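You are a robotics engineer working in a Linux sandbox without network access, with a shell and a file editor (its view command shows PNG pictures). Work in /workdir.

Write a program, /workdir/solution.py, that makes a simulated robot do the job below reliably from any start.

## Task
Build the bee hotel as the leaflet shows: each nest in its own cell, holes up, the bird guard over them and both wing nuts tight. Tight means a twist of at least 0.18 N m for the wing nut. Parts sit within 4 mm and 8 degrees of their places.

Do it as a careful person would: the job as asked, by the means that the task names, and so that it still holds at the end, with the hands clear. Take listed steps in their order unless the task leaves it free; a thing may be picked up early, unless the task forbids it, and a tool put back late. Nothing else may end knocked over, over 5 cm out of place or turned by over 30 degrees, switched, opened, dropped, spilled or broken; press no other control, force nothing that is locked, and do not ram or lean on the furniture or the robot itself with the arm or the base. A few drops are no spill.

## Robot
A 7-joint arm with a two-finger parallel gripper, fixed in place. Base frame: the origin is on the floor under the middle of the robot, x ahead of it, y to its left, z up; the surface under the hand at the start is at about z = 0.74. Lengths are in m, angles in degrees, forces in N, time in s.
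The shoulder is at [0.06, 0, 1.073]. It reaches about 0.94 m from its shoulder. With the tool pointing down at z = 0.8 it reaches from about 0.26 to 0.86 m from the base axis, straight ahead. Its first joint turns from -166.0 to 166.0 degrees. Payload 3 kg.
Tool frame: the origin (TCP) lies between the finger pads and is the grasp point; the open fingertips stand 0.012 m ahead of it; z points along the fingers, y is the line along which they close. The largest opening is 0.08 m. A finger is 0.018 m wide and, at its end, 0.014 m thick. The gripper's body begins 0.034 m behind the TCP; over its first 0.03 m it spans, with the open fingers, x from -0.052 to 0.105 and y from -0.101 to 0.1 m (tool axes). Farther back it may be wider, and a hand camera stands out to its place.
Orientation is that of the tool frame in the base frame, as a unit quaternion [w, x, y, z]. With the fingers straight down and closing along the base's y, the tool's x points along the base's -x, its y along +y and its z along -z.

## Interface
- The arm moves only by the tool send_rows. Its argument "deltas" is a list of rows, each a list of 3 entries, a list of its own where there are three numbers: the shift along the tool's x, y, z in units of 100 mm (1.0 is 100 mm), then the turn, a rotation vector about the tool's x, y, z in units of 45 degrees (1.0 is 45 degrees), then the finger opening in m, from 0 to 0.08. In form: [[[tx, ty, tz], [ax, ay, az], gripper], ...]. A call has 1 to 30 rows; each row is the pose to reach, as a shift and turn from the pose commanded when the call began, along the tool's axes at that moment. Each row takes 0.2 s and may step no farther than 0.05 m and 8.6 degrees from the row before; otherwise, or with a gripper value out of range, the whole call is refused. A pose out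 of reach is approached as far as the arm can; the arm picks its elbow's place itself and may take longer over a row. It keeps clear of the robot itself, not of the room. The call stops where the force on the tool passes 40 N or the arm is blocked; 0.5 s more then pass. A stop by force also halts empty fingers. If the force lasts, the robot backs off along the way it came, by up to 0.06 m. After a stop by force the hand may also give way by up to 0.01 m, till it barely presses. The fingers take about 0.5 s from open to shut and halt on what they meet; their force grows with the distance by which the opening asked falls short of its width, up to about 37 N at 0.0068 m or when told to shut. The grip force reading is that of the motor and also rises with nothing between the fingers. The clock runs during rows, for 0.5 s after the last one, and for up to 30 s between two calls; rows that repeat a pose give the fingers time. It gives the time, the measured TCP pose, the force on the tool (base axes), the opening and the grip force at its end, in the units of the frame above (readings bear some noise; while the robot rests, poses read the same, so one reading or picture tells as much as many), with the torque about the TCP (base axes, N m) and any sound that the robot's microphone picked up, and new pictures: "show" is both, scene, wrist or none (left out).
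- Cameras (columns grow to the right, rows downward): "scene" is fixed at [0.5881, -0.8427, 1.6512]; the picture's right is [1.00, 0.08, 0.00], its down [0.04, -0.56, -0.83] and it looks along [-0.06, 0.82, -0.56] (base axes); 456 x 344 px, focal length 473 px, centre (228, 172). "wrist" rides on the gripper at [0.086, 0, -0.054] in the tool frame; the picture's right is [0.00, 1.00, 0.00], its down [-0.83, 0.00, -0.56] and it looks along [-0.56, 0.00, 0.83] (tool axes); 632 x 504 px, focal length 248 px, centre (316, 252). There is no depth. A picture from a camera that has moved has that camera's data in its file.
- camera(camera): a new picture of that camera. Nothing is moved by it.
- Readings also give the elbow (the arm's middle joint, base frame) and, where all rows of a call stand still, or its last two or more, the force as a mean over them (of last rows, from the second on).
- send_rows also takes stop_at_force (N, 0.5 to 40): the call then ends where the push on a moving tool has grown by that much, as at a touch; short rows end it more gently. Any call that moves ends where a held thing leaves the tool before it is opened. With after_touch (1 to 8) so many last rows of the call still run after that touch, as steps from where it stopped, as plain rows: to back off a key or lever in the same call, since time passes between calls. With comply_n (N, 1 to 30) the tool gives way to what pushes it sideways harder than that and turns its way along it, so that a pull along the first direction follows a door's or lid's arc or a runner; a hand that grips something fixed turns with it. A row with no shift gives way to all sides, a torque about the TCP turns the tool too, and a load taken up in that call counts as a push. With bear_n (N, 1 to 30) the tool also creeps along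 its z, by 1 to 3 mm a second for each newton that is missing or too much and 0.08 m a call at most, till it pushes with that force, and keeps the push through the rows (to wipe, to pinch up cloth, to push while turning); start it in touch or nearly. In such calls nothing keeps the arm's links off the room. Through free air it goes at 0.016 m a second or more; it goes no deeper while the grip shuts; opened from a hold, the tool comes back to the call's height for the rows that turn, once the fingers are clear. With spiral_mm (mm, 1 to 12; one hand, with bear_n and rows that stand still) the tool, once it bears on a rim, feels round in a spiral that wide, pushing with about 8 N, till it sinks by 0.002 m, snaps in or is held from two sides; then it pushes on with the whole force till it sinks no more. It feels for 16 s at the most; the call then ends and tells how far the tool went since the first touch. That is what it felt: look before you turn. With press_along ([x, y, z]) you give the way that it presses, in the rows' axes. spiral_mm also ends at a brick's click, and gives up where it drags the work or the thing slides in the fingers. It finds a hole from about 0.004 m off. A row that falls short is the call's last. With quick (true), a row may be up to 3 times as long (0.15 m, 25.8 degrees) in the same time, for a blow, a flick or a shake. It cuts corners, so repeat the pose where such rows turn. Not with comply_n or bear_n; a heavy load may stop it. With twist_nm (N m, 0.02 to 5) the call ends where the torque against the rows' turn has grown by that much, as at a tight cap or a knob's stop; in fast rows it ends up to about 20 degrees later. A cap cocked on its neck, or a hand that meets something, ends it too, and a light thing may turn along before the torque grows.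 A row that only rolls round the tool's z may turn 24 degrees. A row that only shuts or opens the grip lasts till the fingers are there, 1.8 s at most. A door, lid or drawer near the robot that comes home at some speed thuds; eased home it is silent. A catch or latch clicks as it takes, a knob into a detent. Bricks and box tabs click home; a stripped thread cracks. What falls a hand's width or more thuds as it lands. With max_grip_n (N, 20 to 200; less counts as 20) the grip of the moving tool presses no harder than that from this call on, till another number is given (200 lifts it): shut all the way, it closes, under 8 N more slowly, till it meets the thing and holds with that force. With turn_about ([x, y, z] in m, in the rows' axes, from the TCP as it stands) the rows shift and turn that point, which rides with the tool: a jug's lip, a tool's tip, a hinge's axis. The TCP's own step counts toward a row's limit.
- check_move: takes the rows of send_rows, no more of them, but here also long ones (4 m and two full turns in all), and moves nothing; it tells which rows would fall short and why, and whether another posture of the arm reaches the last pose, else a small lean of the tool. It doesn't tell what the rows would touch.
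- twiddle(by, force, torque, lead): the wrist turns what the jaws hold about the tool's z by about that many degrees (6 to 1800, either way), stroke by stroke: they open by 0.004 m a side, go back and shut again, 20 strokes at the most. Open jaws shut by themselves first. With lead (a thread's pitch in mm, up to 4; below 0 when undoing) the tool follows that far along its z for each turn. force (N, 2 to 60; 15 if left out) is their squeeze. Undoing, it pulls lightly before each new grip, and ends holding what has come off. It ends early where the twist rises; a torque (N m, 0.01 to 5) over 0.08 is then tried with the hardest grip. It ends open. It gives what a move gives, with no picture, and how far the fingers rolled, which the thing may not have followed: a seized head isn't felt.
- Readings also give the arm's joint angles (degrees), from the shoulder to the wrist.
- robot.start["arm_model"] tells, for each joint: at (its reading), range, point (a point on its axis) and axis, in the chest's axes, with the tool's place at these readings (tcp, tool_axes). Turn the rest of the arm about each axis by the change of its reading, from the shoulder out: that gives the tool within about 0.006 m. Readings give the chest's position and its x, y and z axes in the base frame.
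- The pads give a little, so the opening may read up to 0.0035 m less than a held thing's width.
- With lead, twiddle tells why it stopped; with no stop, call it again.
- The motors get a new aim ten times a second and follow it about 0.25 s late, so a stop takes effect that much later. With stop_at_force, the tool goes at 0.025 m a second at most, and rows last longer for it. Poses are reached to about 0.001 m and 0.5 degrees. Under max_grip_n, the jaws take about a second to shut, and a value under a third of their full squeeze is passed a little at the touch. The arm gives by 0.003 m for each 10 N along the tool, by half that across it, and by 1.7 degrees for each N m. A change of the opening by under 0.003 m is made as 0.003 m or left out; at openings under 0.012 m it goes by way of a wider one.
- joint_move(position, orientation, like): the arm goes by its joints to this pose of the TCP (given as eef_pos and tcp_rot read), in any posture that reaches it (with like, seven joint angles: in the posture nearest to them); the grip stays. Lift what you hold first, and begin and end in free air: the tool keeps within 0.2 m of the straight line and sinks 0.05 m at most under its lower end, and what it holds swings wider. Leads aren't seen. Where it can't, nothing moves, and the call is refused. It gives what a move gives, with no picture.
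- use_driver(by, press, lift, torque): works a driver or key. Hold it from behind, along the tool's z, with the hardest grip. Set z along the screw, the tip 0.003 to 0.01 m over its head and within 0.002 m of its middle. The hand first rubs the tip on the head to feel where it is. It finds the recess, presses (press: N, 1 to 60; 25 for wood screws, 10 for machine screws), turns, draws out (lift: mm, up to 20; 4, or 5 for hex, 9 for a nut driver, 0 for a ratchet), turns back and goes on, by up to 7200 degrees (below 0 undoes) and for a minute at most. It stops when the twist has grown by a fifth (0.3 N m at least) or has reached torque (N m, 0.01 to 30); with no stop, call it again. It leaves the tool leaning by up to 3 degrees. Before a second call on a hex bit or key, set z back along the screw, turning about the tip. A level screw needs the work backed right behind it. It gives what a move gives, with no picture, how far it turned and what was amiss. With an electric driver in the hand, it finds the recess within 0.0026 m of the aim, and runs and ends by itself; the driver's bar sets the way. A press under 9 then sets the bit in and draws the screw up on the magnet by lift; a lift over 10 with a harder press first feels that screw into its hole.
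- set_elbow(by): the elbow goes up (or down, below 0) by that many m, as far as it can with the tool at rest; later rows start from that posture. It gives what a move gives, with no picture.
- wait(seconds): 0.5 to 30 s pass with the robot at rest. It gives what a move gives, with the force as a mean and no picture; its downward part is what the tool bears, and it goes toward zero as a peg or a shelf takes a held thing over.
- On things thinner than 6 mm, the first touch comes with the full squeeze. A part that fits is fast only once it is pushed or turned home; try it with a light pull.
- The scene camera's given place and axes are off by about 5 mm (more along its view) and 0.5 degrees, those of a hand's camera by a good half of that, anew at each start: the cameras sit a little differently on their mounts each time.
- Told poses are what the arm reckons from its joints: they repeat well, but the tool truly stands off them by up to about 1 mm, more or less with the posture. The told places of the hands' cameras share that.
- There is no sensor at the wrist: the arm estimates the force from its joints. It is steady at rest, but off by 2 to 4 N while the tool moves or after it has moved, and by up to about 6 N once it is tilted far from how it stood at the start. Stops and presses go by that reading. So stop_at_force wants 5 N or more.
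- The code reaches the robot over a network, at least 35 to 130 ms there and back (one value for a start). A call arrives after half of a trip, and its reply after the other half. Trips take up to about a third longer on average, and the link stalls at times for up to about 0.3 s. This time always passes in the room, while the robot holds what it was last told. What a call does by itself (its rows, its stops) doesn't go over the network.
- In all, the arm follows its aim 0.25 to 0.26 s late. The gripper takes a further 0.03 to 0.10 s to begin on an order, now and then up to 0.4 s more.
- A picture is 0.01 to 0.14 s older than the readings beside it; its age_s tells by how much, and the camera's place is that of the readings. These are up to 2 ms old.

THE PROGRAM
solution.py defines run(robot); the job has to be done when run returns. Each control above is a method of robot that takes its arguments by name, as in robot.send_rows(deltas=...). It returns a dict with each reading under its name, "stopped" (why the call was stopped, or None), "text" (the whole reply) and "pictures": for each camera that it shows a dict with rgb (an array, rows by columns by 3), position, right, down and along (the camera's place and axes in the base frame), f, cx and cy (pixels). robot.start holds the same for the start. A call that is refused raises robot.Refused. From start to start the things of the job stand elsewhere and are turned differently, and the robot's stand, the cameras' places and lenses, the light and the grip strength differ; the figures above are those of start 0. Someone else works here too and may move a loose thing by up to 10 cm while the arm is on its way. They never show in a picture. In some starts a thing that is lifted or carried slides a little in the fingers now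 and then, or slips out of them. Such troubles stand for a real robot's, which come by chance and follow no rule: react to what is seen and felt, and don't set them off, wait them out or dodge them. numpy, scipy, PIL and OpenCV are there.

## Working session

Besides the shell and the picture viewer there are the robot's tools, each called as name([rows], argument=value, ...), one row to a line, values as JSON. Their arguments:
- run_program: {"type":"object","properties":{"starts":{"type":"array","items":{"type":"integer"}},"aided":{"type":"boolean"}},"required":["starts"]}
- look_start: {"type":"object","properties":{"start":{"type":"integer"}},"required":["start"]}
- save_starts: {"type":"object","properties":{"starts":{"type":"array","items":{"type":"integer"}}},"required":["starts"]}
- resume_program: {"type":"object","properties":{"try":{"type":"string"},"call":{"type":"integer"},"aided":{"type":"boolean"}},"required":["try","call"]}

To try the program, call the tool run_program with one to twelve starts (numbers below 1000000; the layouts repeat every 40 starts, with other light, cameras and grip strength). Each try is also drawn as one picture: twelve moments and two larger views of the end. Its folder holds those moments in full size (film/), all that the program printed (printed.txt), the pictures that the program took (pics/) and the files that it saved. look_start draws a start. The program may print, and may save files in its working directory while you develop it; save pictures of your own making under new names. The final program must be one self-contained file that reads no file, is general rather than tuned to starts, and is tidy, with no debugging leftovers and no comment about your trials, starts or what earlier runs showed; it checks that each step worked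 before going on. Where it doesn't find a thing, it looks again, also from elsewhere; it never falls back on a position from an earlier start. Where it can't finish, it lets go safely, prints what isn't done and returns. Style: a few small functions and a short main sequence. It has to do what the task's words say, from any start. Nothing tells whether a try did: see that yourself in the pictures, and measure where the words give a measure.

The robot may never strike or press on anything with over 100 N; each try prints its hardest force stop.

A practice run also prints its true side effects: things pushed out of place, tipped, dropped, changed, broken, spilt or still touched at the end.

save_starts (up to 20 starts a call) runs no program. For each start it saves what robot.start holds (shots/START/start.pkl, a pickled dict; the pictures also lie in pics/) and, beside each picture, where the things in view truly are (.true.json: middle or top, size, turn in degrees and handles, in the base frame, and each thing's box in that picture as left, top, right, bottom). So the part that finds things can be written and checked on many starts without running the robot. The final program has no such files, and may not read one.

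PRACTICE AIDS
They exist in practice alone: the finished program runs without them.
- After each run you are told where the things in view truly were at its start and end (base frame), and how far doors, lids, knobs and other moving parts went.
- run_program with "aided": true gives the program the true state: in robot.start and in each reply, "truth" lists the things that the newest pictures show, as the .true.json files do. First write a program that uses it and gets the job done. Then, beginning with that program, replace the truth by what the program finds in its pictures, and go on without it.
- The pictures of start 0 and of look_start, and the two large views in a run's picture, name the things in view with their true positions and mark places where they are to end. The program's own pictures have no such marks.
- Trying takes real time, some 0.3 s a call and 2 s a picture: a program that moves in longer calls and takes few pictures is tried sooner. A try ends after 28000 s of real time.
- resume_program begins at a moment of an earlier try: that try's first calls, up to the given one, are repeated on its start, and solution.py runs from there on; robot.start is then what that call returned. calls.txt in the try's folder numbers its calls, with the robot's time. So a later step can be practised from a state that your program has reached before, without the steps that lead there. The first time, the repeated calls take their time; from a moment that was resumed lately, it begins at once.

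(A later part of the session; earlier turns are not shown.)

```bash
cd /workdir && cat src/f_search.py src/g_plan.py
```

```text
# ---------------------------------------------------------------- finding

def likeness(view, rest, known):
    """Per pixel: how like the face's tint it is, and its weight, which is nil on taller known things."""
    weight = view.steepness.copy()
    for thing in known:
        for corners in (apply(thing.pose, corners) for corners in thing.shape.corners):
            if corners[:, 2].max() > TABLE + rest.levels[-1] + rest.face + 3:
                hull = cv2.convexHull(np.int32(view.pixels(apply(inverse(view.camera), corners)).clip(-9999, 9999)))
                cv2.fillConvexPoly(weight, hull, 0)
                cv2.polylines(weight, [hull], True, 0, 5)
    spread = np.float32([rest.shading, 0.14, 0.13])
    unlike = np.min([(((view.tint - tint) / spread) ** 2).sum(2) for tint in np.atleast_2d(np.float32(rest.tint))], 0)
    return np.dstack([np.exp(-unlike / 2) * weight, weight])


def ground_map(views, layers, height, centre, cells, grain):
    """The weighted mean of the views' layers on a level plane."""
    x, y = centre[:2] - grain * cells
    plane = np.array([[grain, 0, x], [0, grain, y], [0, 0, height], [0, 0, 1]])
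    total = 0
    for view, layer in zip(views, layers):
        lens = np.array([[view.focal, 0, view.centre[0]], [0, view.focal, view.centre[1]], [0, 0, 1]])
        total += cv2.warpPerspective(layer, lens @ inverse(view.camera)[:3] @ plane, (2 * cells + 1,) * 2,
                                     flags=cv2.WARP_INVERSE_MAP | cv2.INTER_LINEAR)
    return total[..., 0] / (total[..., 1] + 1e-3)


def stencil(shape, rest, centre, cells, grain):
    """Weights that compare a thing's face with its holes and its surroundings."""
    plane = np.mgrid[-cells:cells + 1, -cells:cells + 1][::-1].reshape(2, -1).T * grain + centre[:2]
    points = apply(inverse(rest.attitude), np.c_[plane, np.full(len(plane), rest.face - 1.5)])
    gaps, holes = shape.gaps(points), np.zeros(len(points), bool)
    for x, y, z, radius in shape.bores:
        holes |= (norm(points[:, :2] - (x, y)) < radius - 0.4) & (abs(z - rest.face) < 2)
    parts = [(gaps < 0) & ~holes, (gaps > 0.5) & (gaps < 3 * grain), holes]
    face, *rims = [part / part.sum() for part in parts if part.any()]
    return np.float32(face - np.mean(rims, 0)).reshape(2 * cells + 1, -1)


def sightings(shape, rest, views, known, centre, radius):
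    """Likely poses of a shape that lies in the given way, with the contrast of its face at each."""
    skin = apply(rest.attitude, shape.skin)
    face = skin[abs(skin[:, 2] - rest.face) < 7] * [1, 1, 0]
    centred = (face.min(0) + face.max(0)) / 2
    size = norm(face - centred).max()
    grain = max(1.5, size / 55)
    half, cells = int(size / grain) + 4, int((radius + size) / grain)
    weights, layers = stencil(shape, rest, centred, half, grain), [likeness(view, rest, known) for view in views]
    for level in rest.levels:
        ground = ground_map(views, layers, TABLE + level + rest.face, centre, cells, grain)
        best, best_yaw = np.zeros_like(ground), np.zeros_like(ground)
        for yaw in np.arange(0, rest.period, max(4, 250 / size)):
            turned = cv2.warpAffine(weights, cv2.getRotationMatrix2D((half, half), -yaw, 1), weights.shape)
            contrast = cv2.filter2D(ground, -1, turned)
            best_yaw[contrast > best] = yaw
            best = np.maximum(best, contrast)
        for _ in range(6):
            _, contrast, _, (column, row) = cv2.minMaxLoc(best)
            cv2.circle(best, (column, row), int(np.clip(size, 15, 30) / grain), 0, -1)
            x, y = centre[:2] + grain * (np.array([column, row]) - cells)
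            if contrast > 0.12:
                for yaw in best_yaw[row, column] + np.array(rest.unseen_turns):
                    yield standing(x, y, TABLE + level, yaw) @ shift(*-centred) @ rest.attitude, contrast


def strange_ridges(view, known):
    """A view's ridges without those of the known things, once widened and once sharp."""
    ridges = view.ridges.copy()
    for thing in known:
        pixels, normals, _ = view.trace(thing.shape, thing.pose, thing.pose, [other for other in known if other is not thing])
        for (pixel, normal), beside in product(zip(pixels, normals), (-1, 0, 1)):
            along = 4 * normal[::-1] * [1, -1]
            cv2.line(ridges[(round(bearing(normal) / 22.5) + beside) % 8], np.int32(pixel - along), np.int32(pixel + along), 0, 4)
    ridges = [np.maximum(ridge - cv2.blur(ridge, (21, 21)), 0) for ridge in ridges]
    return [np.stack([cv2.GaussianBlur(cv2.dilate(ridge, np.ones((size, size))), None, size / 2) for ridge in ridges])
            for size in (5, 1)]


def ridge_scores(edges, places, turns, views, ridges):
    """For many poses at once, how well the edge points lie on ridges of their direction."""
    total, axes = 0, np.float32(turns.as_matrix())
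    for view, ridge in zip(views, ridges):
        to_camera = np.float32(inverse(view.camera))
        local = np.swapaxes(to_camera[:3, :3] @ axes, 1, 2)
        seen, tangents = edges[:, :3] @ local + np.float32(apply(to_camera, places))[:, None], edges[:, 3:] @ local
        pixels, along = view.pixels(seen).astype(int), tangents - seen * tangents[..., 2:] / seen[..., 2:]
        way = np.rint(np.arctan2(along[..., 1], along[..., 0]) * 8 / np.pi + 4).astype(int) % 8
        total += np.sqrt(ridge[way, pixels[..., 1].clip(0, 503), pixels[..., 0].clip(0, 631)].mean(1))
    return total


def tumbles(shape, views, known, centre, batch=8000):
    """Likely poses of a shape that came to rest near a place in any attitude, by a narrowing random search."""
    dice = np.random.default_rng(0)
    edges = np.float32(dice.permutation(shape.contour(np.array([1000, 700, 1000])))[:60] - np.r_[shape.middle, 0, 0, 0])
    wide, sharp = zip(*(strange_ridges(view, known) for view in views))
    places = np.c_[dice.normal(centre[:2], 60, (50 * batch, 2)), TABLE + dice.uniform(0, 160, 50 * batch)]
    turns = Rotation.from_quat(dice.normal(size=(len(places), 4)))
    scores = [ridge_scores(edges, places[k:k + batch], turns[k:k + batch], views, wide) for k in range(0, len(places), batch)]
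    keep = np.argsort(-np.concatenate(scores))[:batch // 3]
    for spread in np.geomspace(10, 1.5, 15):
        parents = np.repeat(keep, 2 * batch // len(keep))
        steps = dice.normal(0, spread, (len(parents), 6)) * (dice.random((len(parents), 6)) < 0.5)
        steps[::len(parents) // len(keep)] = 0
        places, turns = places[parents] + steps[:, :3], turns[parents] * Rotation.from_rotvec(steps[:, 3:], degrees=True)
        scores = ridge_scores(edges, places, turns, views, wide if spread > 4 else sharp).reshape(len(keep), -1)
        heirs = np.arange(len(keep)) * scores.shape[1] + scores.argmax(1)
        keep = heirs[np.argsort(-scores.max(1))[:int(0.72 * len(keep))]]
    return [frame(turns[k].as_matrix(), places[k]) @ end @ shift(*-shape.middle) for k in keep for end in (np.eye(4), turn(x=180))]


def overlaps(shape, pose, known):
    core = apply(pose, np.vstack([(corners + corners.mean(0)) / 2 for corners in shape.corners]))
    return any((thing.shape.gaps(apply(inverse(thing.pose), core)) < 0).mean() > 0.15 for thing in known)


def table_outline(views, centre):
    bare = Rest(np.eye(4), 0, (0, 0, 0), 1)
    ground = ground_map(views, [likeness(view, bare, []) for view in views], TABLE, centre, 200, 4)
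    outlines, _ = cv2.findContours(np.uint8(ground > 0.4), cv2.RETR_EXTERNAL, cv2.CHAIN_APPROX_SIMPLE)
    return np.float32(centre[:2] + 4 * (cv2.convexHull(max(outlines, key=cv2.contourArea))[:, 0] - 200))


def inside(outline, point):
    return cv2.pointPolygonTest(outline, (float(point[0]), float(point[1])), True)


def find(kind, views, known, table, centre, radius, riders=()):
    """The most convincing thing of a kind, besides the known ones, that the views show near a place.
    The riders are the parts that are built into it."""
    best, found = 0.1, None
    for rest in kind.rests:
        for pose, contrast in sightings(kind.shape, rest, views, known, centre, radius):
            if inside(table, spot(pose)) < -40 or (kind is LEAFLET and apply(inverse(pose), SHOULDER)[1] > 0):
                continue
            nearest = sorted(views, key=lambda view: -view.sight_of(spot(pose)))[:8 if kind is LEAFLET else 3]
            slacks = [kind.slack, *kind.upsets] if rest is kind.rests[0] or kind is SPACER else [(10, 10, 0, 0, 0, 6), (8, 8, 10, 12, 12, 5)]
            others = [*known, *(Thing(part.kind, pose @ part.seat) for part in riders)]
            pose, share = tightest_fit(kind.shape, pose, nearest, slacks, others)
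            LOGF.append((kind.name, rest is kind.rests[0], pose, contrast, share, overlaps(kind.shape, pose, known)))
            if share > 0.48 and contrast * share**2 > best and not overlaps(kind.shape, pose, known):
                best, found = contrast * share**2, Thing(kind, pose)
        if best > 0.25:
            break
        best = max(best, 0.13 * (kind is not SPACER))
    for pose in tumbles(kind.shape, views, known, centre) if best < 0.25 and radius < 300 and kind.grasps else []:
        pose, share = fit(kind.shape, pose, views, (6, 6, 6, 5, 5, 5), known)
        LOGF.append((kind.name, None, pose, 0.5, share, overlaps(kind.shape, pose, known)))
        if share > 0.66 and 0.5 * share**2 > best and not overlaps(kind.shape, pose, known):
            best, found = 0.5 * share**2, Thing(kind, pose)
    return found

LOGF = []

# ---------------------------------------------------------------- planning

SQUARE = [np.eye(4)]
ASKEW = [turn(x=roll, z=yaw) for roll, yaw in product((0, -6, 6, -10, 10), (0, -12, 12, -22, 22))]


class Obstacles:
    """The skin points of some things, and the room that they and the table leave."""

    def __init__(self, things):
        self.points = np.vstack([np.zeros((1, 3)), *(thing.skin for thing in things)])

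    def room(self, shape, pose):
        local, corners = apply(inverse(pose), self.points), np.vstack(shape.corners)
        near = ((local > corners.min(0) - 30) & (local < corners.max(0) + 30)).all(1)
        return min(shape.gaps(local[near]).min(initial=30), lowest(shape, pose) - TABLE)

    def room_for_arm(self, hand, opening):
        links = posture(hand)[1]
        axis = np.vstack([beads(a, b, 50) for a, b in zip(links, links[1:])])
        arm = min(cdist(axis, self.points[::7]).min(), axis[:, 2].min() - TABLE) - 65
        return min(arm, self.room(hand_shape(round(opening)), hand))


def lowest(shape, pose):
    return apply(pose, np.vstack(shape.corners))[:, 2].min()


def support(point, things):
    """The height of the table, or of the board or the guard where one of them lies under a point."""
    column = np.array([(*point[:2], TABLE + z) for z in np.arange(0, 28, 0.5)])
    within = [thing.shape.gaps(apply(inverse(thing.pose), column)) < 0.1 for thing in things if thing.kind in (BOARD, GUARD)]
    return max([TABLE, *(z for inner in within for z in column[inner, 2])])


def raised(pose, by):
    return shift(z=by) @ pose


def lean(hand):
    return np.degrees(np.arccos(np.clip(-hand[2, 2], -1, 1)))


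def can_rise(hand, height, leeway=0):
    return all(strain(raised(hand, by)) < leeway for by in range(0, height + 1, 35))


def awkwardness(hand):
    return lean(hand) + abs(polar(hand)[5] - 45) / 15 + max(strain(hand) + 12, 0)


def picks(thing, others, skews):
    """The ways to reach a thing without touching anything, best first: their costs, the hand's pose on the
    thing before and after the fingers have squared it up, and the width between the fingers."""
    kind, obstacles, options = thing.kind, Obstacles(others), []
    floor = max(TABLE, lowest(thing.shape, thing.pose)) + (4.5 if kind is GUARD else 1.5)
    for twin, (grasp, width), skew in product(kind.twins, kind.grasps, skews):
        hand = thing.pose @ twin @ grasp @ skew
        if lean(hand) > 53 or abs(hand[2, 1]) > 0.3:
            continue
        if sum(norm(six_of(inverse(earlier) @ hand)) < 14 for earlier in thing.tries) > 1 or not can_rise(hand, 105):
            continue
        for rise in max(0, floor - lowest(hand_shape(width + 12), hand)) + np.array([0, 1.5]):
            on_pads = (abs(rise * hand[2, :3]) < (7.5, 1.6, 10)).all()
            room = obstacles.room_for_arm(raised(hand, rise), width + 12) if on_pads else -np.inf
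            if room > 1.2:
                reach = inverse(thing.pose) @ raised(hand, rise)
                cost = awkwardness(hand) + 5 * max(9 - room, 0) + 50 * abs(hand[2, 1]) + 2 * norm(six_of(skew))
                options.append((cost, reach, inverse(twin) @ reach @ inverse(skew), width))
            if not -0.5 < room <= 1.2:
                break
    return sorted(options, key=lambda option: option[0])


def setting(kind, grasp, width, goal, obstacles, near=None, leeway=0):
    """How to bring a thing in this grasp to its goal: the cost, the thing's pose, and the height
    above that pose at which the fingers have to let go. None if there is no way."""
    best = None
    for pose in (goal @ twin for twin in kind.twins if twin[2, 2] > 0):
        hand = pose @ grasp
        cost = awkwardness(hand) - lean(hand) / 2 + (0 if near is None else abs(polar(hand)[5] - polar(near)[5]))
        if lean(hand) < 63 + leeway and can_rise(hand, 140, leeway):
            for rise in range(1, kind.drop + leeway + 1, 2):
                if best and cost + 2 * rise > best[0]:
                    break
                if obstacles.room_for_arm(raised(hand, rise), width + 7) > 2:
                    best = cost + 2 * rise, pose, rise
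    return best


def plan(thing, goals, others, skews=SQUARE):
    """The best way to take a thing to the first of the goals that it can be brought to, and that goal; or None."""
    obstacles, options = Obstacles(others), picks(thing, others, skews)
    for goal in goals if options else []:
        best, tried = None, {}
        for cost, reach, grasp, width in options:
            if best and cost > best[0]:
                break
            key = tuple(np.round(grasp, 1).flat)
            if key not in tried:
                tried[key] = setting(thing.kind, grasp, width, goal, obstacles)
            if tried[key] and (not best or cost + tried[key][0] < best[0]):
                best = cost + tried[key][0], reach, grasp, width
        if best:
            return best[1:], goal
    return None


def free_places(thing, others, table):
    """A few poses on the bare table within easy reach and well away from everything; best first."""
    points, rated, places = Obstacles(others).points[::5, :2], [], []
    for radius, azimuth in product(range(430, 680, 30), range(-120, 121, 4)):
        place = SHOULDER[:2] + radius * heading(azimuth)[:2]
        room = min(norm(points - place).min(), 2 * inside(table, place), 150)
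        rated.append((room - 0.05 * norm(place - thing.middle[:2]), standing(*place, TABLE, azimuth)))
    for _, place in sorted(rated, key=lambda entry: -entry[0]):
        if not places or (inside(table, spot(place)) > 30 and all(apart(place, other) > 80 for other in places)):
            places.append(place)
    return places[:4]


def goals_aside(thing, others, table):
    """Poses to set a thing aside in: upright, or else, for a fallen one, a step nearer to being stood up."""
    kind, obstacles, places = thing.kind, Obstacles(others), free_places(thing, others, table)

    def clear_poses(attitudes, yaws):
        poses = [place @ turn(z=yaw) @ shift(*-apply(attitude, kind.shape.middle)[:2]) @ attitude
                 for attitude, place, yaw in product(attitudes, places, yaws)]
        return [pose for pose in poses if obstacles.room(kind.shape, raised(pose, 10)) > 9]

    nearer = clear_poses([np.eye(4)], range(0, 360 // len(kind.twins), 45))
    yield from (goal for goal in nearer if thing.fallen or apart(goal, thing.pose) > 70)
    goals = clear_poses([*kind.perches, *(rest.attitude for rest in kind.rests[1:])], (0, 180, 30, 210, -30, 150))
    for _ in range(2 if thing.fallen else 0):
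        targets, nearer = nearer, []
        for goal in goals:
            if plan(Thing(kind, goal), targets, others):
                nearer.append(goal)
                yield goal


def plan_aside(thing, others, table):
    return (plan(thing, goals_aside(thing, others, table), others)
            or plan(thing, goals_aside(thing, others, table), others, ASKEW))


def viewpoint(target, distance, spin, things):
    """A hand pose near the given spin from which the camera has a clear look at a point."""
    obstacles, ray = Obstacles(things), unit(CAMERA[:3, :3] @ (0, -0.2, 1))
    options = product(range(-90, 181, 30), (0, 15, -20, -40), (distance, distance + 70, distance + 140))
    options = sorted(options, key=lambda option: abs(option[0] - spin) + 3 * abs(option[1]) + option[2])
    for blockers, (yaw, pitch, far) in product((things, []), options):
        axes = pointing(bearing(target - SHOULDER) + yaw, pitch)
        hand = shift(*(target - apply(axes, spot(CAMERA) + far * ray))) @ axes
        eye = spot(hand @ CAMERA)
        hidden = any(t.shape.hides(apply(inverse(t.pose), [target]), apply(inverse(t.pose), eye), -1)[0]
                     for t in blockers if t.skin[:, 2].max() > target[2] + 10 and t.kind is not CASE)
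        if not hidden and strain(hand) < 0 and obstacles.room_for_arm(hand, OPEN) > 20:
            return hand
    return None


def detours(start, goal, cruise):
    """Ever wider ways from one pose to another: straight, over the top, and round near the shoulder."""
    if apart(start, goal) < 150:
        yield [goal]
    for height in cruise + np.array([0, 30, 60, 120, 180]):
        yield [*(raised(pose, max(height - pose[2, 3], 0)) for pose in (start, goal)), goal]
    for height, radius, leaning in ((cruise + 30, 740, 0), (cruise + 90, 700, 0), (cruise + 30, 800, 1),
                                    (cruise + 120, 620, 1), (1130, 520, 0), (1130, 520, 1)):
        ends = [raised(pose, np.clip(height - pose[2, 3], 0, 90)) for pose in (start, goal)]
        tops = [from_polar(min(r, radius), azimuth, max(z, height), leaning * lean_x, leaning * lean_y, np.clip(spin, -45, 135))
                for r, azimuth, z, lean_x, lean_y, spin in map(polar, ends)]
        yield [ends[0], *tops, ends[1], goal]
```

```bash
cd /workdir && cat src/h_bench.py src/i_handle.py src/j_main.py
```

```text
# ---------------------------------------------------------------- the bench

class Bench:
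    """The arm, the things that it knows of, and the one that it holds."""

    def __init__(self, robot, kinds):
        scene = camera_pose(robot.start["pictures"]["scene"])
        self.middle = spot(scene) + scene[:3, 2] * (TABLE - scene[2, 3]) / scene[2, 2]
        self.things = [Thing(kind, shift(*self.middle), lost=True) for kind in kinds]
        self.arm, self.case = Arm(robot), self.things[0]
        self.table = self.held = self.grasp = None

    def besides(self, *things):
        """The other things whose places are known."""
        return [other for other in self.things
                if other not in things and not (other if other.seat is None else self.case).lost]

    def riders(self, thing):
        return [part for part in self.things if part.seat is not None and thing is self.case]

    def travel(self, goal):
        """Goes to a pose by the first way that keeps the hand and its load clear of everything,
        and feels its way once it is lower than the tops of the nests."""
        arm, obstacles = self.arm, Obstacles(self.besides(self.held))
        loads = [(self.held.shape, inverse(self.grasp))] if self.held else []

        def room(hand):
            return min([obstacles.room_for_arm(hand, max(arm.gap, arm.aim)),
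                        *(obstacles.room(shape, hand @ pose) for shape, pose in loads)])

        def hang(hand):
            return max(hand[2, 3] - lowest(shape, hand @ pose) for shape, pose in [(hand_shape(0), np.eye(4)), *loads])

        over = raised(goal, max(0, TABLE + 97 + hang(goal) - goal[2, 3]))
        needed = min(12, 0.7 * min(room(arm.pose), room(over)) - 1.5)
        for corners in detours(arm.pose, over, TABLE + (110 if loads else 170) + max(hang(arm.pose), hang(goal))):
            poses = [pose for a, b in zip([arm.pose, *corners], corners) for pose in route(a, b, 15)]
            if room(goal) > 1.5 and all(strain(pose) < 6 and room(pose) > needed for pose in poses):
                arm.go(*corners)
                if over[2, 3] > goal[2, 3] and not arm.feel(goal):
                    raise Trouble("the hand met something on its way down")
                return
        raise Trouble("there is no clear way for the arm")

    def look(self):
        view = self.arm.look()
        if self.held:
            self.held.pose = self.arm.pose @ inverse(self.grasp)
        return view

    def look_at(self, point, distance, spins):
        """Pictures of a point from several sides, as far as the arm gets there."""
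        views = []
        for spin in spins:
            hand = viewpoint(point, distance, spin, self.besides(self.held))
            if hand is not None:
                self.travel(hand)
                views.append(self.look())
        return views

    def sweep(self, radius=570, spin=90):
        """Pictures along an arc high over the table."""
        azimuths, views = bearing(self.middle - SHOULDER) + np.linspace(-56, 52, 8), []
        for azimuth in azimuths if polar(self.arm.pose)[1] < azimuths[4] else azimuths[::-1]:
            axes, eye = pointing(azimuth + spin, 19), SHOULDER + radius * heading(azimuth) + 52 * UP
            self.travel(shift(*(eye - spot(axes @ CAMERA))) @ axes)
            views.append(self.look())
        return views

    def place(self, thing, pose):
        """Notes a thing's pose. The case stands on the table, and a spacer is not sunk into what it lies on."""
        thing.pose, thing.lost = raised(pose, TABLE - pose[2, 3] if thing is self.case else 0), False
        if thing.kind is SPACER:
            thing.pose = raised(pose, max(0, support(thing.middle, self.besides(thing)) + 6.5 - thing.middle[2]))
        for part in self.riders(thing):
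            part.pose = thing.pose @ part.seat

    def refit(self, thing, views, across=5):
        """Brings a thing's pose up to date; tells whether the views show it about where it was."""
        small = thing.kind in (SPACER, NUT) and not thing.fallen
        slack = (across, across, 1.5 * small, 0, 0, across * (2 if thing.kind is NUT else 0.8))
        pose, share = tightest_fit(thing.shape, thing.pose, views, [slack, *thing.kind.upsets], self.besides(thing))
        expected = not thing.lost and norm(apply(pose, thing.shape.middle) - thing.middle) < 3
        there = share > (thing.kind.least_share if expected else 0.55)
        if there:
            self.place(thing, pose)
        return there

    def expect(self, thing, views):
        if thing.seat is not None:
            self.expect(self.case, views)
        if not self.refit(thing, views):
            thing.lost, thing.seat = True, None
            raise Trouble(f"the {thing.kind.name} is not where it was")

    def discover(self, things, views, radius=650):
        """Looks in the views for those of the things that are lost, round their last places."""
        for thing in (thing for thing in things if thing.lost and views):
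            found = find(thing.kind, views, self.besides(thing), self.table, thing.middle, radius, self.riders(thing))
            if found:
                self.place(thing, found.pose)

    def review(self, point):
        """Looks anew at the loose things near a point."""
        views = self.look_at(np.r_[point[:2], TABLE + 45], 300, (-45, 45, 135))
        near = [thing for thing in self.things if thing.seat is None and thing is not self.held
                and thing.kind is not LEAFLET and norm(thing.middle[:2] - point[:2]) < 220]
        for thing in near if views else []:
            thing.lost = not self.refit(thing, views)
        self.discover(near, views, 200)

    def search(self, thing):
        """Looks for a lost thing, first round its last place and then along arcs over the whole table."""
        if thing.lost:
            self.review(thing.middle)
        for radius, spin in ((570, 90), (480, -60), (680, 150)):
            if thing.lost:
                self.discover([thing, *self.things], self.sweep(radius, spin), 800)
        if thing.lost:
            raise Trouble(f"the {thing.kind.name} is nowhere to be seen")


def calibrate(case, views):
    case.pose, _ = fit(case.shape, case.pose, views, (8, 8, 0, 0, 0, 3, 3, 3, 4, 0.5, 0.5, 0.5))


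def survey(bench):
    """Finds the case and the leaflet, measures the camera's mount on the case, and finds all else."""
    case, leaflet = bench.things[:2]
    views = bench.sweep()
    bench.table = table_outline(views, bench.middle)
    bench.discover([case], views)
    bench.search(case)
    calibrate(case, views)
    bench.discover([leaflet], views)
    bench.search(leaflet)
    rounds = bench.look_at(apply(case.pose, (0, 25, 82)), 270, (150, 60, -30, -90))
    calibrate(case, rounds)
    bench.table = table_outline(views, bench.middle)
    bench.discover(bench.things, views + rounds)
    for thing in bench.things:
        bench.search(thing)
    return True


# ---------------------------------------------------------------- handling

TIGHT, THREAD, NUT_DOWN = 0.3, 1.0, 136.5
MOTTLED = 0.17


def lift_clear(obstacles, shape, pose, room):
    """The least height to raise a shape by, so that it has the given room there and above."""
    return next((by + 3 for by in range(150, 0, -3) if obstacles.room(shape, raised(pose, by)) < room), 3)


def shut_on(arm, thing, width):
    arm.grip(0)
    if abs(arm.gap + 1 - width) > 3.5:
        thing.lost = thing.seat is None
        raise Trouble(f"the fingers missed the {thing.kind.name}")


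def take(bench, thing, reach, grasp, width):
    """Looks closely at a thing and shuts the fingers on it; fingers that come askew square it up."""
    arm, top = bench.arm, thing.skin[:, 2].max()
    arm.aim = OPEN
    far = bench.look_at(np.r_[thing.middle[:2], top], 240 if thing.kind in (GUARD, LONG) else 190, [polar(thing.pose @ reach)[5]])
    bench.expect(thing, far)
    above = max(top + 22 - lowest(fingers_shape(0), thing.pose @ reach),
                lift_clear(Obstacles(bench.besides(thing)), hand_shape(OPEN), thing.pose @ reach, 15))
    bench.travel(raised(thing.pose @ reach, above))
    near = [bench.look()]
    bench.expect(thing, near)
    bench.refit(thing, near + far, 2)
    arm.aim, hand = min(width + 12, OPEN), thing.pose @ reach
    arm.go(raised(hand, above - 8))
    if not arm.feel(hand):
        raise Trouble(f"the fingers met something at the {thing.kind.name}")
    shut_on(arm, thing, width)
    thing.pose = hand @ inverse(grasp)


def pick(bench, thing, reach, grasp, width):
    thing.tries += (thing.pose @ reach,)
    take(bench, thing, reach, grasp, width)
    bench.held, bench.grasp = thing, grasp
    clear = lift_clear(Obstacles(bench.besides(thing)), thing.shape, thing.pose, 8)
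    bench.arm.go(raised(bench.arm.pose, 30 + min(50, clear)))


def check_grasp(bench, view):
    """Measures how the held thing sits between the fingers; tells whether the view shows it."""
    held, slacks = bench.held, ((1, 0.5, 1, 0.7, 0.7, 0.7), (5, 0.6, 7, 1.5, 8, 1.5), (18, 0.6, 10, 1.5, 14, 1.5))
    pose, share = tightest_fit(held.shape, held.pose, [view], slacks, bench.besides(held), view.hand)
    if share > 0.45:
        held.pose, bench.grasp = pose, inverse(pose) @ view.hand
    return share > 0.45


def line_up(bench, goal_of, on_case):
    """Brings the held thing just over its goal, by the camera; gives its pose at the goal and the release height."""
    held = bench.held
    for attempt in range(6):
        obstacles = Obstacles(bench.besides(held))
        way = setting(held.kind, bench.grasp, bench.arm.gap + 1, goal_of(), obstacles, bench.arm.pose if attempt else None, 5)
        if not way:
            raise Trouble(f"the {held.kind.name} can't be set down from this grasp")
        _, pose, rise = way
        above = lift_clear(obstacles, held.shape, pose, 5) + (15 if attempt == 0 else 0)
        hand = raised(pose @ bench.grasp, max(above, rise))
        if attempt > 1 and max(apart(bench.arm.pose, hand), *abs(six_of(inverse(bench.arm.pose) @ hand)[3:])) < 0.3 * (attempt + 1):
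            bench.arm.go(hand)
            return pose, rise
        (bench.arm.go if attempt else bench.travel)(hand)
        view = bench.look()
        if not check_grasp(bench, view) and on_case:
            raise Trouble(f"the {held.kind.name} does not sit in the fingers as it should")
        if on_case:
            bench.expect(bench.case, [view])
    raise Trouble(f"the {held.kind.name} does not line up")


def let_go(bench):
    arm = bench.arm
    arm.grip(arm.gap + 8)
    bench.held = None
    arm.go(raised(arm.pose, 75))


def screw(arm, press):
    """Turns the held nut down as far as the wrist goes; tells whether it got there without a rise of the twist."""
    degrees = polar(arm.pose)[5] + 85
    return arm.roll(degrees, degrees / 360 * THREAD + press, twist_nm=0.35)


def start_thread(arm):
    """Presses the held nut on its stud and gives it a first turn; gives the hand's pose after that."""
    arm.feel(raised(arm.pose, -7))
    screw(arm, 1)
    return arm.pose


def put(bench, goal_of, on_case):
    """Lowers the held thing to its goal and lets go; where it is blocked, tries a little to each side."""
    arm, held = bench.arm, bench.held
    for aside in ((0, 0), (0, 0), (0, 1), (0, -1), (1, 0), (-1, 0)):
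        pose, rise = line_up(bench, lambda: goal_of() @ shift(*aside), on_case)
        start, end = arm.pose, raised(pose @ bench.grasp, rise)
        if arm.feel(end) or arm.pose[2, 3] < end[2, 3] + 4.5:
            held.pose = start_thread(arm) @ inverse(bench.grasp) if on_case and held.kind is NUT else pose
            return let_go(bench)
        arm.go(start)
    raise Trouble(f"the {held.kind.name} does not go in")


def put_down(bench):
    """Lays the held thing on a free place, however it sits in the fingers."""
    arm, held = bench.arm, bench.held
    place = free_places(held, bench.besides(held), bench.table)[0]
    hand = from_polar(*polar(place)[:2], TABLE + 230, *polar(arm.pose)[3:])
    with suppress(Trouble):
        bench.travel(shift(*(spot(place) - apply(hand @ inverse(bench.grasp), held.shape.middle))[:2]) @ hand)
    arm.feel(raised(arm.pose, TABLE + 3 - lowest(hand_shape(0), arm.pose)))
    held.pose, held.lost = arm.pose @ inverse(bench.grasp), True
    let_go(bench)


def sits_in(thing, goal):
    errors = [six_of(inverse(goal @ twin) @ thing.pose) for twin in thing.kind.twins]
    return any(norm(error[:2]) < 2.8 and -9 < error[2] < 5 and norm(error[3:5]) < 9 for error in errors)


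def confirm(bench, thing):
    """Checks on a fresh picture that a thing is where it was put."""
    slacks = (1, 1, 6, 1, 1, 2), (4, 4, 6, 1, 1, 2)
    pose, share = tightest_fit(thing.shape, thing.pose, [bench.look()], slacks, bench.besides(thing))
    if share < 0.4 or not sits_in(Thing(thing.kind, pose), thing.pose):
        thing.lost = True
        raise Trouble(f"the {thing.kind.name} is not where it was put")


def mottle(views, pose, others):
    """How speckled the top of a lying nest looks; for a hidden top, a value between plain and holed."""
    view = max(views, key=lambda view: unit(spot(view.camera) - spot(pose)) @ pose[:3, 2])
    face = apply(pose, [(x, y, 90) for x, y in product(range(-18, 19), repeat=2) if np.hypot(x, y) < 21])
    face = face[view.shows(face, others)]
    if len(face) < 500 or unit(spot(view.camera) - face[0]) @ pose[:3, 2] < 0.3:
        return MOTTLED
    pairs = [face + step * unit(cross(UP, pose[:3, 2])) for step in (-1.5, 1.5)]
    left, right = sample(view.tint, view.pixels(apply(inverse(view.camera), pairs)))[..., 0]
    return (left - right).std()


def find_holes(bench, nest):
    """Looks at both ends of a fallen nest and takes the more mottled one for that with the holes."""
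    ends, views = [nest.pose, nest.pose @ flipped(90)], []
    for end in ends:
        target = apply(end, (0, 0, 170))
        views += bench.look_at(target, 150, [wrap(bearing(-end[:3, 2]) - bearing(target - SHOULDER), -135)])
    if views:
        nest.pose = max(ends, key=lambda end: mottle(views, end, bench.besides(nest)))
        bench.refit(nest, views)


def set_aside(bench, thing):
    """Moves a thing to a free place within easy reach; tells whether the hand can get at it."""
    if thing.kind in NESTS and thing.fallen:
        find_holes(bench, thing)
    way, goal = plan_aside(thing, bench.besides(thing), bench.table) or (None, None)
    if way:
        pick(bench, thing, *way)
        put(bench, lambda: goal, False)
    return bool(way)


def make_way(bench, thing):
    """Moves a thing that can't be built in from where it is, or else a loose part that is in the hand's way."""
    tall = [other for other in bench.besides(thing) if other.kind in (*NESTS, LONG, SHORT, SPACER) and other.seat is None]
    tall.sort(key=lambda other: other.shape.gaps(apply(inverse(other.pose), [thing.middle]))[0])
    return set_aside(bench, thing) or any(
        plan_aside(thing, bench.besides(thing, *tall[:count + 1]), bench.table) and set_aside(bench, other)
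        for count, other in enumerate(tall[:4]))


def build_in(bench, kind, seat):
    """Makes one move toward having a thing of the kind in the seat; gives that thing once it is there."""
    fitting = [thing for thing in bench.things if thing.kind is kind]
    loose = [thing for thing in fitting if thing.seat is None]
    for thing in [bench.case, *loose]:
        bench.search(thing)
    done = next((thing for thing in fitting if (sits_in(thing, bench.case.pose @ seat) if thing in loose
                                                else apart(thing.seat, seat) < 10)), None)
    for thing in loose:
        ready = not done and not bench.held and (kind is SPACER or not thing.fallen)
        planned = ready and plan(thing, [bench.case.pose @ seat], bench.besides(thing))
        if planned:
            pick(bench, thing, *planned[0])
    if bench.held:
        done = bench.held
        put(bench, lambda: bench.case.pose @ seat, True)
        confirm(bench, done)
    if done:
        done.seat = inverse(bench.case.pose) @ done.pose
    elif not any(make_way(bench, thing) for thing in loose):
        raise Trouble(f"the hand can't get at the {kind.name}")
    return done


def tighten(bench, nut):
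    """Turns a nut down by half turns until the twist that it bears is measured to be tight. The twist is
    the change of the torque as the fingers let go, which the joints' friction doesn't enter."""
    arm, twist, (grasp, width) = bench.arm, 0.0, NUT.grasps[0]
    twin = min(NUT.twins, key=lambda twin: abs(polar(nut.pose @ twin @ grasp)[5] - 85))
    take(bench, nut, twin @ grasp, grasp, width)
    for stroke in range(30):
        if twist > TIGHT / 2 or not screw(arm, 1 if stroke == 0 else 0):
            arm.roll(8 if twist > TIGHT / 2 else 4, stride=3)
            held = arm.twist_at_rest()
            arm.grip(26)
            twist = held - arm.twist_at_rest()
        nut.pose = arm.pose @ inverse(grasp)
        nut.seat = inverse(bench.case.pose) @ nut.pose
        if twist > TIGHT or nut.seat[2, 3] < NUT_DOWN - 3:
            break
        if polar(arm.pose)[5] < -30:
            arm.grip(50)
            arm.roll(-180, stride=23)
        shut_on(arm, nut, width)
    let_go(bench)
    if twist < TIGHT or nut.seat[2, 3] > NUT_DOWN + 4:
        raise Trouble("a wing nut is not tight")
    return True


def screw_on(bench, seat):
    nut = build_in(bench, NUT, seat)
    return nut and tighten(bench, nut)


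def free_hand(bench):
    """Gets the hand empty and clear after a trouble."""
    arm, held, twisted = bench.arm, bench.held, "out of reach" in bench.arm.reply["text"]
    if held:
        arm.grip(0)
    if held and arm.gap < 2.5:
        held.pose, held.lost, bench.held = arm.pose @ inverse(bench.grasp), True, None
    if not bench.held:
        arm.grip(arm.gap + 8)
    arm.send(route(arm.pose, raised(arm.pose, np.clip(TABLE + 200 - arm.pose[2, 3], 0, 130)), 20))
    if twisted or "out of reach" in arm.reply["text"]:
        arm.unwind(from_polar(500, polar(arm.pose)[1], 1120, 0, 0, 45))
    if bench.held:
        put_down(bench)


def recover(bench):
    """Frees the hand and looks anew at the things round it; a held thing is kept while the case is sought."""
    place = spot(bench.arm.pose)
    if not (bench.held and bench.case.lost):
        free_hand(bench)
        bench.arm.aim = OPEN
        if bench.table is not None:
            bench.review(place)


def persist(bench, step, *details):
    """Repeats a step until it tells that it is done, and recovers from its troubles."""
    trouble = None
    for _ in range(14):
        try:
            if trouble:
                recover(bench)
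            trouble = None
            if step(bench, *details):
                return
        except (Trouble, bench.arm.robot.Refused) as error:
            trouble = error
    raise Trouble(trouble or "the parts are in each other's way")


# ---------------------------------------------------------------- the job

STUDS = (-61, 61)
STEPS = [(LONG, shift(0, 0, 12.5)), (SHORT, standing(-29, 0, 12.5, 90)), (SHORT, standing(29, 0, 12.5, 90)),
         *((SPACER, shift(0, y, 82.5)) for y in STUDS),
         (LOG, shift(0, 93.5, 12.5)), (REED, shift(0, 29, 12.5)), (PALE, shift(-58, 29, 12.5)), (RED, shift(58, 29, 12.5)),
         (BROWN, shift(0, -29, 12.5)), (GREY, shift(-58, -29, 12.5)), (REED, shift(58, -29, 12.5)),
         (GUARD, shift(0, 0, 120.5))]
KINDS = [CASE, LEAFLET, LONG, SHORT, SHORT, BOARD, GUARD, LOG, PALE, RED, GREY, BROWN, REED, REED, NUT, NUT, SPACER, SPACER]


def give_up(bench, trouble):
    with suppress(Trouble, bench.arm.robot.Refused):
        free_hand(bench)
    left = [thing.kind.name for thing in bench.things if thing.kind.grasps and thing.seat is None]
    print(f"Not finished: {trouble}. Not built in: {', '.join(left) or 'nothing'}.")


def run(robot):
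    bench = Bench(robot, KINDS)
    try:
        persist(bench, survey)
        for kind, seat in STEPS:
            persist(bench, build_in, kind, seat)
        for y in STUDS:
            persist(bench, screw_on, shift(0, y, 142))
        print("The bee hotel is built and both wing nuts are tight.")
    except Trouble as trouble:
        give_up(bench, trouble)
```

```bash
cd /workdir && cat dev/ttum2.py; echo ------; cat dev/instr.py; echo ------; cat dev/drop3.py; echo ------; cat dev/sub.py; echo -----; cat dev/build.sh; echo ----; cat dev/tr.sh; echo ---; cat dev/t4.py; ls
```

```text
import sys; sys.path.insert(0,'/workdir/dev')
import off; from off import *
def novelty(shape,pose,views,ridges,known):
    values=[]
    for view,ridge in zip(views,ridges):
        pixels,normals,_=view.trace(shape,pose,pose,known)
        way=np.rint(np.arctan2(normals[:,1],normals[:,0])*8/np.pi).astype(int)%8
        values.append(ridge[way,np.rint(pixels[:,1]).astype(int),np.rint(pixels[:,0]).astype(int)])
    v=np.concatenate(values); return (v>0.05).mean() if len(v) else 0,len(v)
def one(r):
    R=Replay(r); T=pickle.load(open(R.d+'/truth.pkl','rb')); seen=[]; lines=[]
    for f in R.F:
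        if len(f['views'])!=3 or f['share']>0.45 or f['slack'][0]!=5: continue
        kind=kind_named(f['name']); n=f['views'][-1][0]; t=Thing(kind,f['before'])
        if not kind.grasps: continue
        c=[1000*np.array(x['centre']) for v in f['views'] for x in T.get(v[0],[]) if x['name'].endswith(kind.name)] or [np.zeros(3)]
        m=min(c,key=lambda x:norm(x-t.middle))
        if any(norm(m-s)<5 for s in seen): continue
        seen.append(m); R.arm.mount=f['mount']; V=[R.view(*v) for v in f['views']]; O=[Thing(kind_named(a),b) for a,b in f['others']]
        S=[strange_ridges(v,O)[1] for v in V]; ob=Obstacles(O)
        out=[fit(kind.shape,p,V,(6,6,6,5,5,5),O) for p in tumbles(kind.shape,V,O,t.middle)]
        out=sorted([(round(float(s),2),int(min(norm(apply(p,kind.shape.middle)-x) for x in c)),round(float(novelty(kind.shape,p,V,S,O)[0]),2),int(ob.room(kind.shape,p))) for p,s in out if not overlaps(kind.shape,p,O)])[::-1]
        lines.append(f"{r[:3]}:{r[-2:]} {n} {kind.name[:5]} T{[o for o in out if o[1]<=8][:1]} F{[o for o in out if o[1]>15 and o[0]>0.55][:2]}".replace(', ',' '))
    return lines
from multiprocessing import Pool
with Pool(2) as P:
    for L in P.imap(one,sys.argv[1:]):
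        for l in L: print(l,flush=True)
------


# ---- development instrumentation
import pickle as _pk, traceback as _tb, time as _time
np.set_printoptions(precision=2,suppress=True,linewidth=200)
_TRUTH={}; _L=open('log.txt','w'); _N=[0]; _B=[None]; _FITS=[]; _J=[]
def log(*a): print(f'[{_N[0]}]',*a,file=_L,flush=True)
class _Robot:
    def __init__(s,r): s.r=r; s.start=r.start; s.Refused=r.Refused
    def __getattr__(s,n):
        def f(**k):
            o=getattr(s.r,n)(**k); _N[0]+=1
            if 'joint angles' in o: _J.append((_N[0],n,o['joint angles'],o['eef_pos'],o['elbow']))
            if n=='camera': s.last=o
            elif o.get('stopped') or 'out of reach' in o['text'] or 'sound' in o['text'] or 'heard' in o['text']:
                log('  CALL',n,{a:b for a,b in k.items() if a!='deltas'},'|',' ; '.join(l for l in o['text'].split('\n') if not l.startswith(('chest','elbow','tcp_rot','joints allow','time_s','truth','wrist_t','grasp_f'))).replace('the commanded pose','').replace('joint angles','j')[:330])
            return o
        return f
_KEYS={'stopped','text','time_s','eef_pos','tcp_rot','ft_force','wrist_torque','opening','grasp_force','joint angles','elbow','chest position','chest axes','pictures','mean force',"joints allow a turn about the tool's z of",'truth'}
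_fit=fit; _infind=[0]
def _name(shape): return next((v.name for v in globals().values() if isinstance(v,Kind) and v.shape is shape),'?')
def fit(shape,pose,views,slack,others=(),pivot=None):
    q,sh=_fit(shape,pose,views,slack,others,pivot)
    if not _infind[0]:
        pv=standing(*apply(pose,shape.middle),bearing(pose[:3,0])) if pivot is None else pivot
        log('   fit',_name(shape),'hand' if pivot is not None else '',f'{sh:.2f}',six_of(inverse(pv)@q@inverse(pose)@pv),[v.n for v in views])
        _FITS.append(dict(name=_name(shape),before=pose,after=q,share=sh,slack=slack,pivot=pivot,views=[(v.n,v.hand,v.gap) for v in views],mount=_B[0].arm.mount,others=[(t.kind.name,t.pose) for t in others]))
    return q,sh
_find=find
def find(kind,*a):
    _infind[0]=1; LOGF.clear(); t=_find(kind,*a); _infind[0]=0
    rows=sorted([(round(c*s*s,2),round(c,2),round(float(s),2)) for _,_,_,c,s,o in LOGF if not o])[::-1][:3]
    log('  find',kind.name,t and (t.middle.round(0),round(t.pose[2,2],1)),[tuple(map(float,r)) for r in rows]); return t
_look=Arm.look
def _lk(s):
    was=s.pose; v=_look(s); v.n=_N[0]; v.gap=s.gap; e=six_of(inverse(was)@s.pose)
    if abs(e).max()>0.7: log('   pose off',e)
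    b=_B[0]; tr=s.robot.last.get('truth')
    if b and tr:
        _TRUTH[_N[0]]=tr
        for t in b.things:
            c=[x for x in tr if x['name'].endswith(t.kind.name)]
            if not c or t.kind in (CASE,LEAFLET,BOARD) or (t.lost and _N[0]<30): continue
            m=apply(s.pose@inverse(b.grasp),t.shape.middle) if t is b.held else t.middle
            x=min(c,key=lambda x:norm(1000*np.array(x['centre'])-m)); e=1000*np.array(x['centre'])-m
            if t is b.held: log('   TRUE held',t.kind.name,'err(tool)',e@s.pose[:3,:3],'tilt',x['tilt'],'believed',round(np.degrees(np.arccos(min(1,abs((s.pose@inverse(b.grasp))[2,2])))),1))
            elif norm(e)>6 and (len(c)>1 or sum(o.kind is t.kind for o in b.things)==1): log('   TRUE off',t.kind.name,e,'at',x['centre'],'tilt',x['tilt'])
    return v
Arm.look=_lk
def _wrap(owner,name,show):
    f=getattr(owner,name) if owner else globals()[name]
    def g(*a,**k):
        t=_time.process_time()
        try: r=f(*a,**k)
        except Trouble as e: log(' TROUBLE in',name,':',e); raise
        s=show(r,*a,**k)
        if s is not None: log(s,f'({_time.process_time()-t:.1f}s)' if _time.process_time()-t>2 else '')
        return r
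    setattr(owner,name,g) if owner else globals().__setitem__(name,g)
_wrap(Arm,'feel',lambda r,s,goal,*a,**k:f'  feel {r} left {spot(s.pose)-spot(goal)}')
_wrap(Arm,'grip',lambda r,s,o:f'  grip {o} gap {s.gap:.1f} f {s.reply["grasp_force"]}')
_wrap(None,'plan',lambda r,t,*a:None if t not in _B[0].things else f' plan {t.kind.name} '+(f'{polar(t.pose@r[0][0])} g {spot(r[0][1])} w {r[0][2]} goal {polar(r[1])[:3]} up {r[1][2,2]:.1f}' if r else 'NONE'))
_wrap(None,'line_up',lambda r,b,*a,**k:f'  lined up rise {r[1]} {polar(b.arm.pose)} in case {six_of(inverse(b.case.pose)@r[0])}')
_wrap(None,'build_in',lambda r,b,k,*a:f'=== build_in {k.name} {bool(r)} t={b.arm.reply["time_s"]}')
_wrap(None,'tighten',lambda r,b,*a:f'=== tighten {r} z={b.arm.pose[2,3]-75-15.5-TABLE:.1f} t={b.arm.reply["time_s"]}')
_wrap(Arm,'twist_at_rest',lambda r,s:f'  twist reading {r} gap {s.gap:.1f} z {s.pose[2,3]-15.5-TABLE:.1f}')
_wrap(Bench,'review',lambda r,s,p:f'  reviewed {p} lost {[t.kind.name for t in s.things if t.lost]}')
_wrap(None,'mottle',lambda r,v,p,o:f'  mottle {r:.3f}')
_wrap(None,'set_aside',lambda r,b,t:f'=== set_aside {t.kind.name} {r} fallen {t.fallen}')
_wrap(Arm,'unwind',lambda r,s,g:f'  unwound {s.reply["joint angles"]}')
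_search=Bench.search; _miss=[0]
def _srch(s,t):
    try: _search(s,t)
    except Trouble:
        _miss[0]+=1
        if _miss[0]>1: raise RuntimeError('dev: gave up on '+t.kind.name)
        raise
Bench.search=_srch
_wrap(None,'put_down',lambda r,b:'  put down')
_init=Bench.__init__
Bench.__init__=lambda s,*a:(_init(s,*a),_B.__setitem__(0,s))[0]
_wrap(None,'recover',lambda r,b:f'=== recovered')
_wrap(None,'survey',lambda r,b,*a:f'=== surveyed, mount {six_of(inverse(CAMERA)@b.arm.mount)} bias {spot(b.arm.bias)}')
_run=run
def run(robot):
    try: _run(_Robot(robot))
    except Exception: s=_tb.format_exc(); log(s); print(s.strip().split('\n')[-1][:200])
    b=_B[0]; _pk.dump(dict(things=[(t.kind.name,t.pose,t.seat,t.lost) for t in b.things],mount=b.arm.mount,bias=b.arm.bias,table=b.table,middle=b.middle,call=_N[0]),open('state.pkl','wb'))
    _pk.dump(_J,open('joints.pkl','wb')); _pk.dump(_FITS,open('fits.pkl','wb')); _pk.dump(_TRUTH,open('truth.pkl','wb'))
------

# ---- dev: let held things go somewhere on the carry
_send=Arm.send; _dropped=set(); _rng=[None]
def _sd(s,poses,**k):
    b=_B[0]
    if b.held and len(poses)>9 and not k and id(b.held) not in _dropped and b.held.kind in DROP and not b.held.fallen:
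        if _rng[0] is None: _rng[0]=np.random.default_rng(int(abs(b.case.pose[0,3])*100))
        n=int(_rng[0].integers(3,len(poses)-3)); flat=len(_dropped)<FLAT
        _dropped.add(id(b.held))
        if flat:
            p=free_places(b.held,b.besides(b.held),b.table)[1]; b.travel(from_polar(*polar(p)[:2],TABLE+150,0,0,_rng[0].uniform(0,90))); s.go(s.pose@turn(x=35)); poses=[s.pose]*3; n=0
        else: _send(s,poses[:n])
        s.aim=s.gap+10
        try: _send(s,poses[n:n+3])
        except Trouble: pass
        log('=== DEV DROP',b.held.kind.name,n,len(poses)); raise Trouble('dev drop')
    return _send(s,poses,**k)
Arm.send=_sd
------
def sub(f,*pairs):
    import glob
    f=glob.glob('/workdir/src/'+f+'*')[0] if '/' not in f else f
    s=open(f).read()
    for a,b in zip(pairs[::2],pairs[1::2]):
        assert s.count(a)==1,(f,a,s.count(a)); s=s.replace(a,b)
    open(f,'w').write(s)
-----
#!/bin/bash
# usage: dev/build.sh file...   (default: all of src)
cd /workdir
if [ $# -eq 0 ]; then cat src/*.py > solution.py; else cat "$@" > solution.py; fi
python -m py_compile solution.py && wc -l solution.py
----
#!/bin/bash
# usage: dev/tr.sh RUNPREFIX  -- troubles of all starts of a run
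for d in /workdir/runs/$1*; do echo "## $(basename $d) $(tail -1 $d/printed.txt | cut -c1-100)"; grep 'TROUBLE in \(build_in\|survey\|tighten\|recover\|inspect\)\|heard\|feel False\|=== tighten\|=== set_aside\|DEV DROP\|reviewed.*\[.[a-z]\|put down\|unwound\|passed its limit\|Error' $d/log.txt | grep -v 'dev drop' | sed 's/  */ /g; s/TROUBLE in //; s/CALL.*heard/heard/; s/=== //; s/reviewed.*lost/lost/; s/ nest block//; s/set_aside/aside/; s/build_in ://' | cut -c1-${2:-90} | head -${3:-40} | tr '\n' '|'; echo; done
---
from dry import *
def clear(b,t,p): return all(x.shape.gaps(apply(inverse(x.pose)@raised(p,.6),t.shape.skin)).min()>0 for x in b.besides(t)) and Obstacles(b.besides(t)).room(t.shape,raised(p,.6))>0
def case(a):
    s,i=a; b=DBench(s); rng=np.random.default_rng(s*100+i)
    for kind,seat in STEPS[:i]:
        t=next((t for t in b.things if t.kind is kind and t.seat is None),None)
        if t: t.seat=seat; t.pose=b.case.pose@seat
    kind,seat=STEPS[i]; ts=[t for t in b.things if t.kind is kind and t.seat is None]
    if not ts: return None
    t=ts[0]
    for o in ts[1:]: o.seat=None
    for k in range(400):
        if kind is SPACER:
            c=t.middle[:2]+rng.normal(0,60,2); p=standing(*c,support(c,b.besides(t)),rng.uniform(0,360))@kind.rests[1].attitude@shift(z=-19)
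        else:
            p=t.pose@shift(rng.normal(0,12),rng.normal(0,30),12.6)@turn(z=rng.normal(0,12)+rng.choice([0,180]))@kind.rests[1].attitude@shift(z=-35)
        if clear(b,t,p) and inside(b.table,spot(p))>15: t.pose=p; break
    else: return None
    t0=time.time(); ok=step(b,kind,seat)
    if ok and t.seat is None: ok=step(b,*STEPS[i+1])
    return ok,f'{s}:{i} {time.time()-t0:.0f}s r{polar(p)[0]:.0f} z{t.middle[2]:.0f} '+' '.join(b.notes)
if __name__=='__main__':
    from multiprocessing import Pool
    with Pool(2) as P: R=[r for r in P.map(case,eval(sys.argv[1]),1) if r]
    print(sum(r[0] for r in R),'of',len(R),'mean picks',np.mean([r[1].count('(') for r in R]).round(2))
    for ok,n in R:
        if not ok or len(sys.argv)>2: print(n[:200])
__pycache__
data
dev
pics
runs
shots
solution.py
src
start0
view
```

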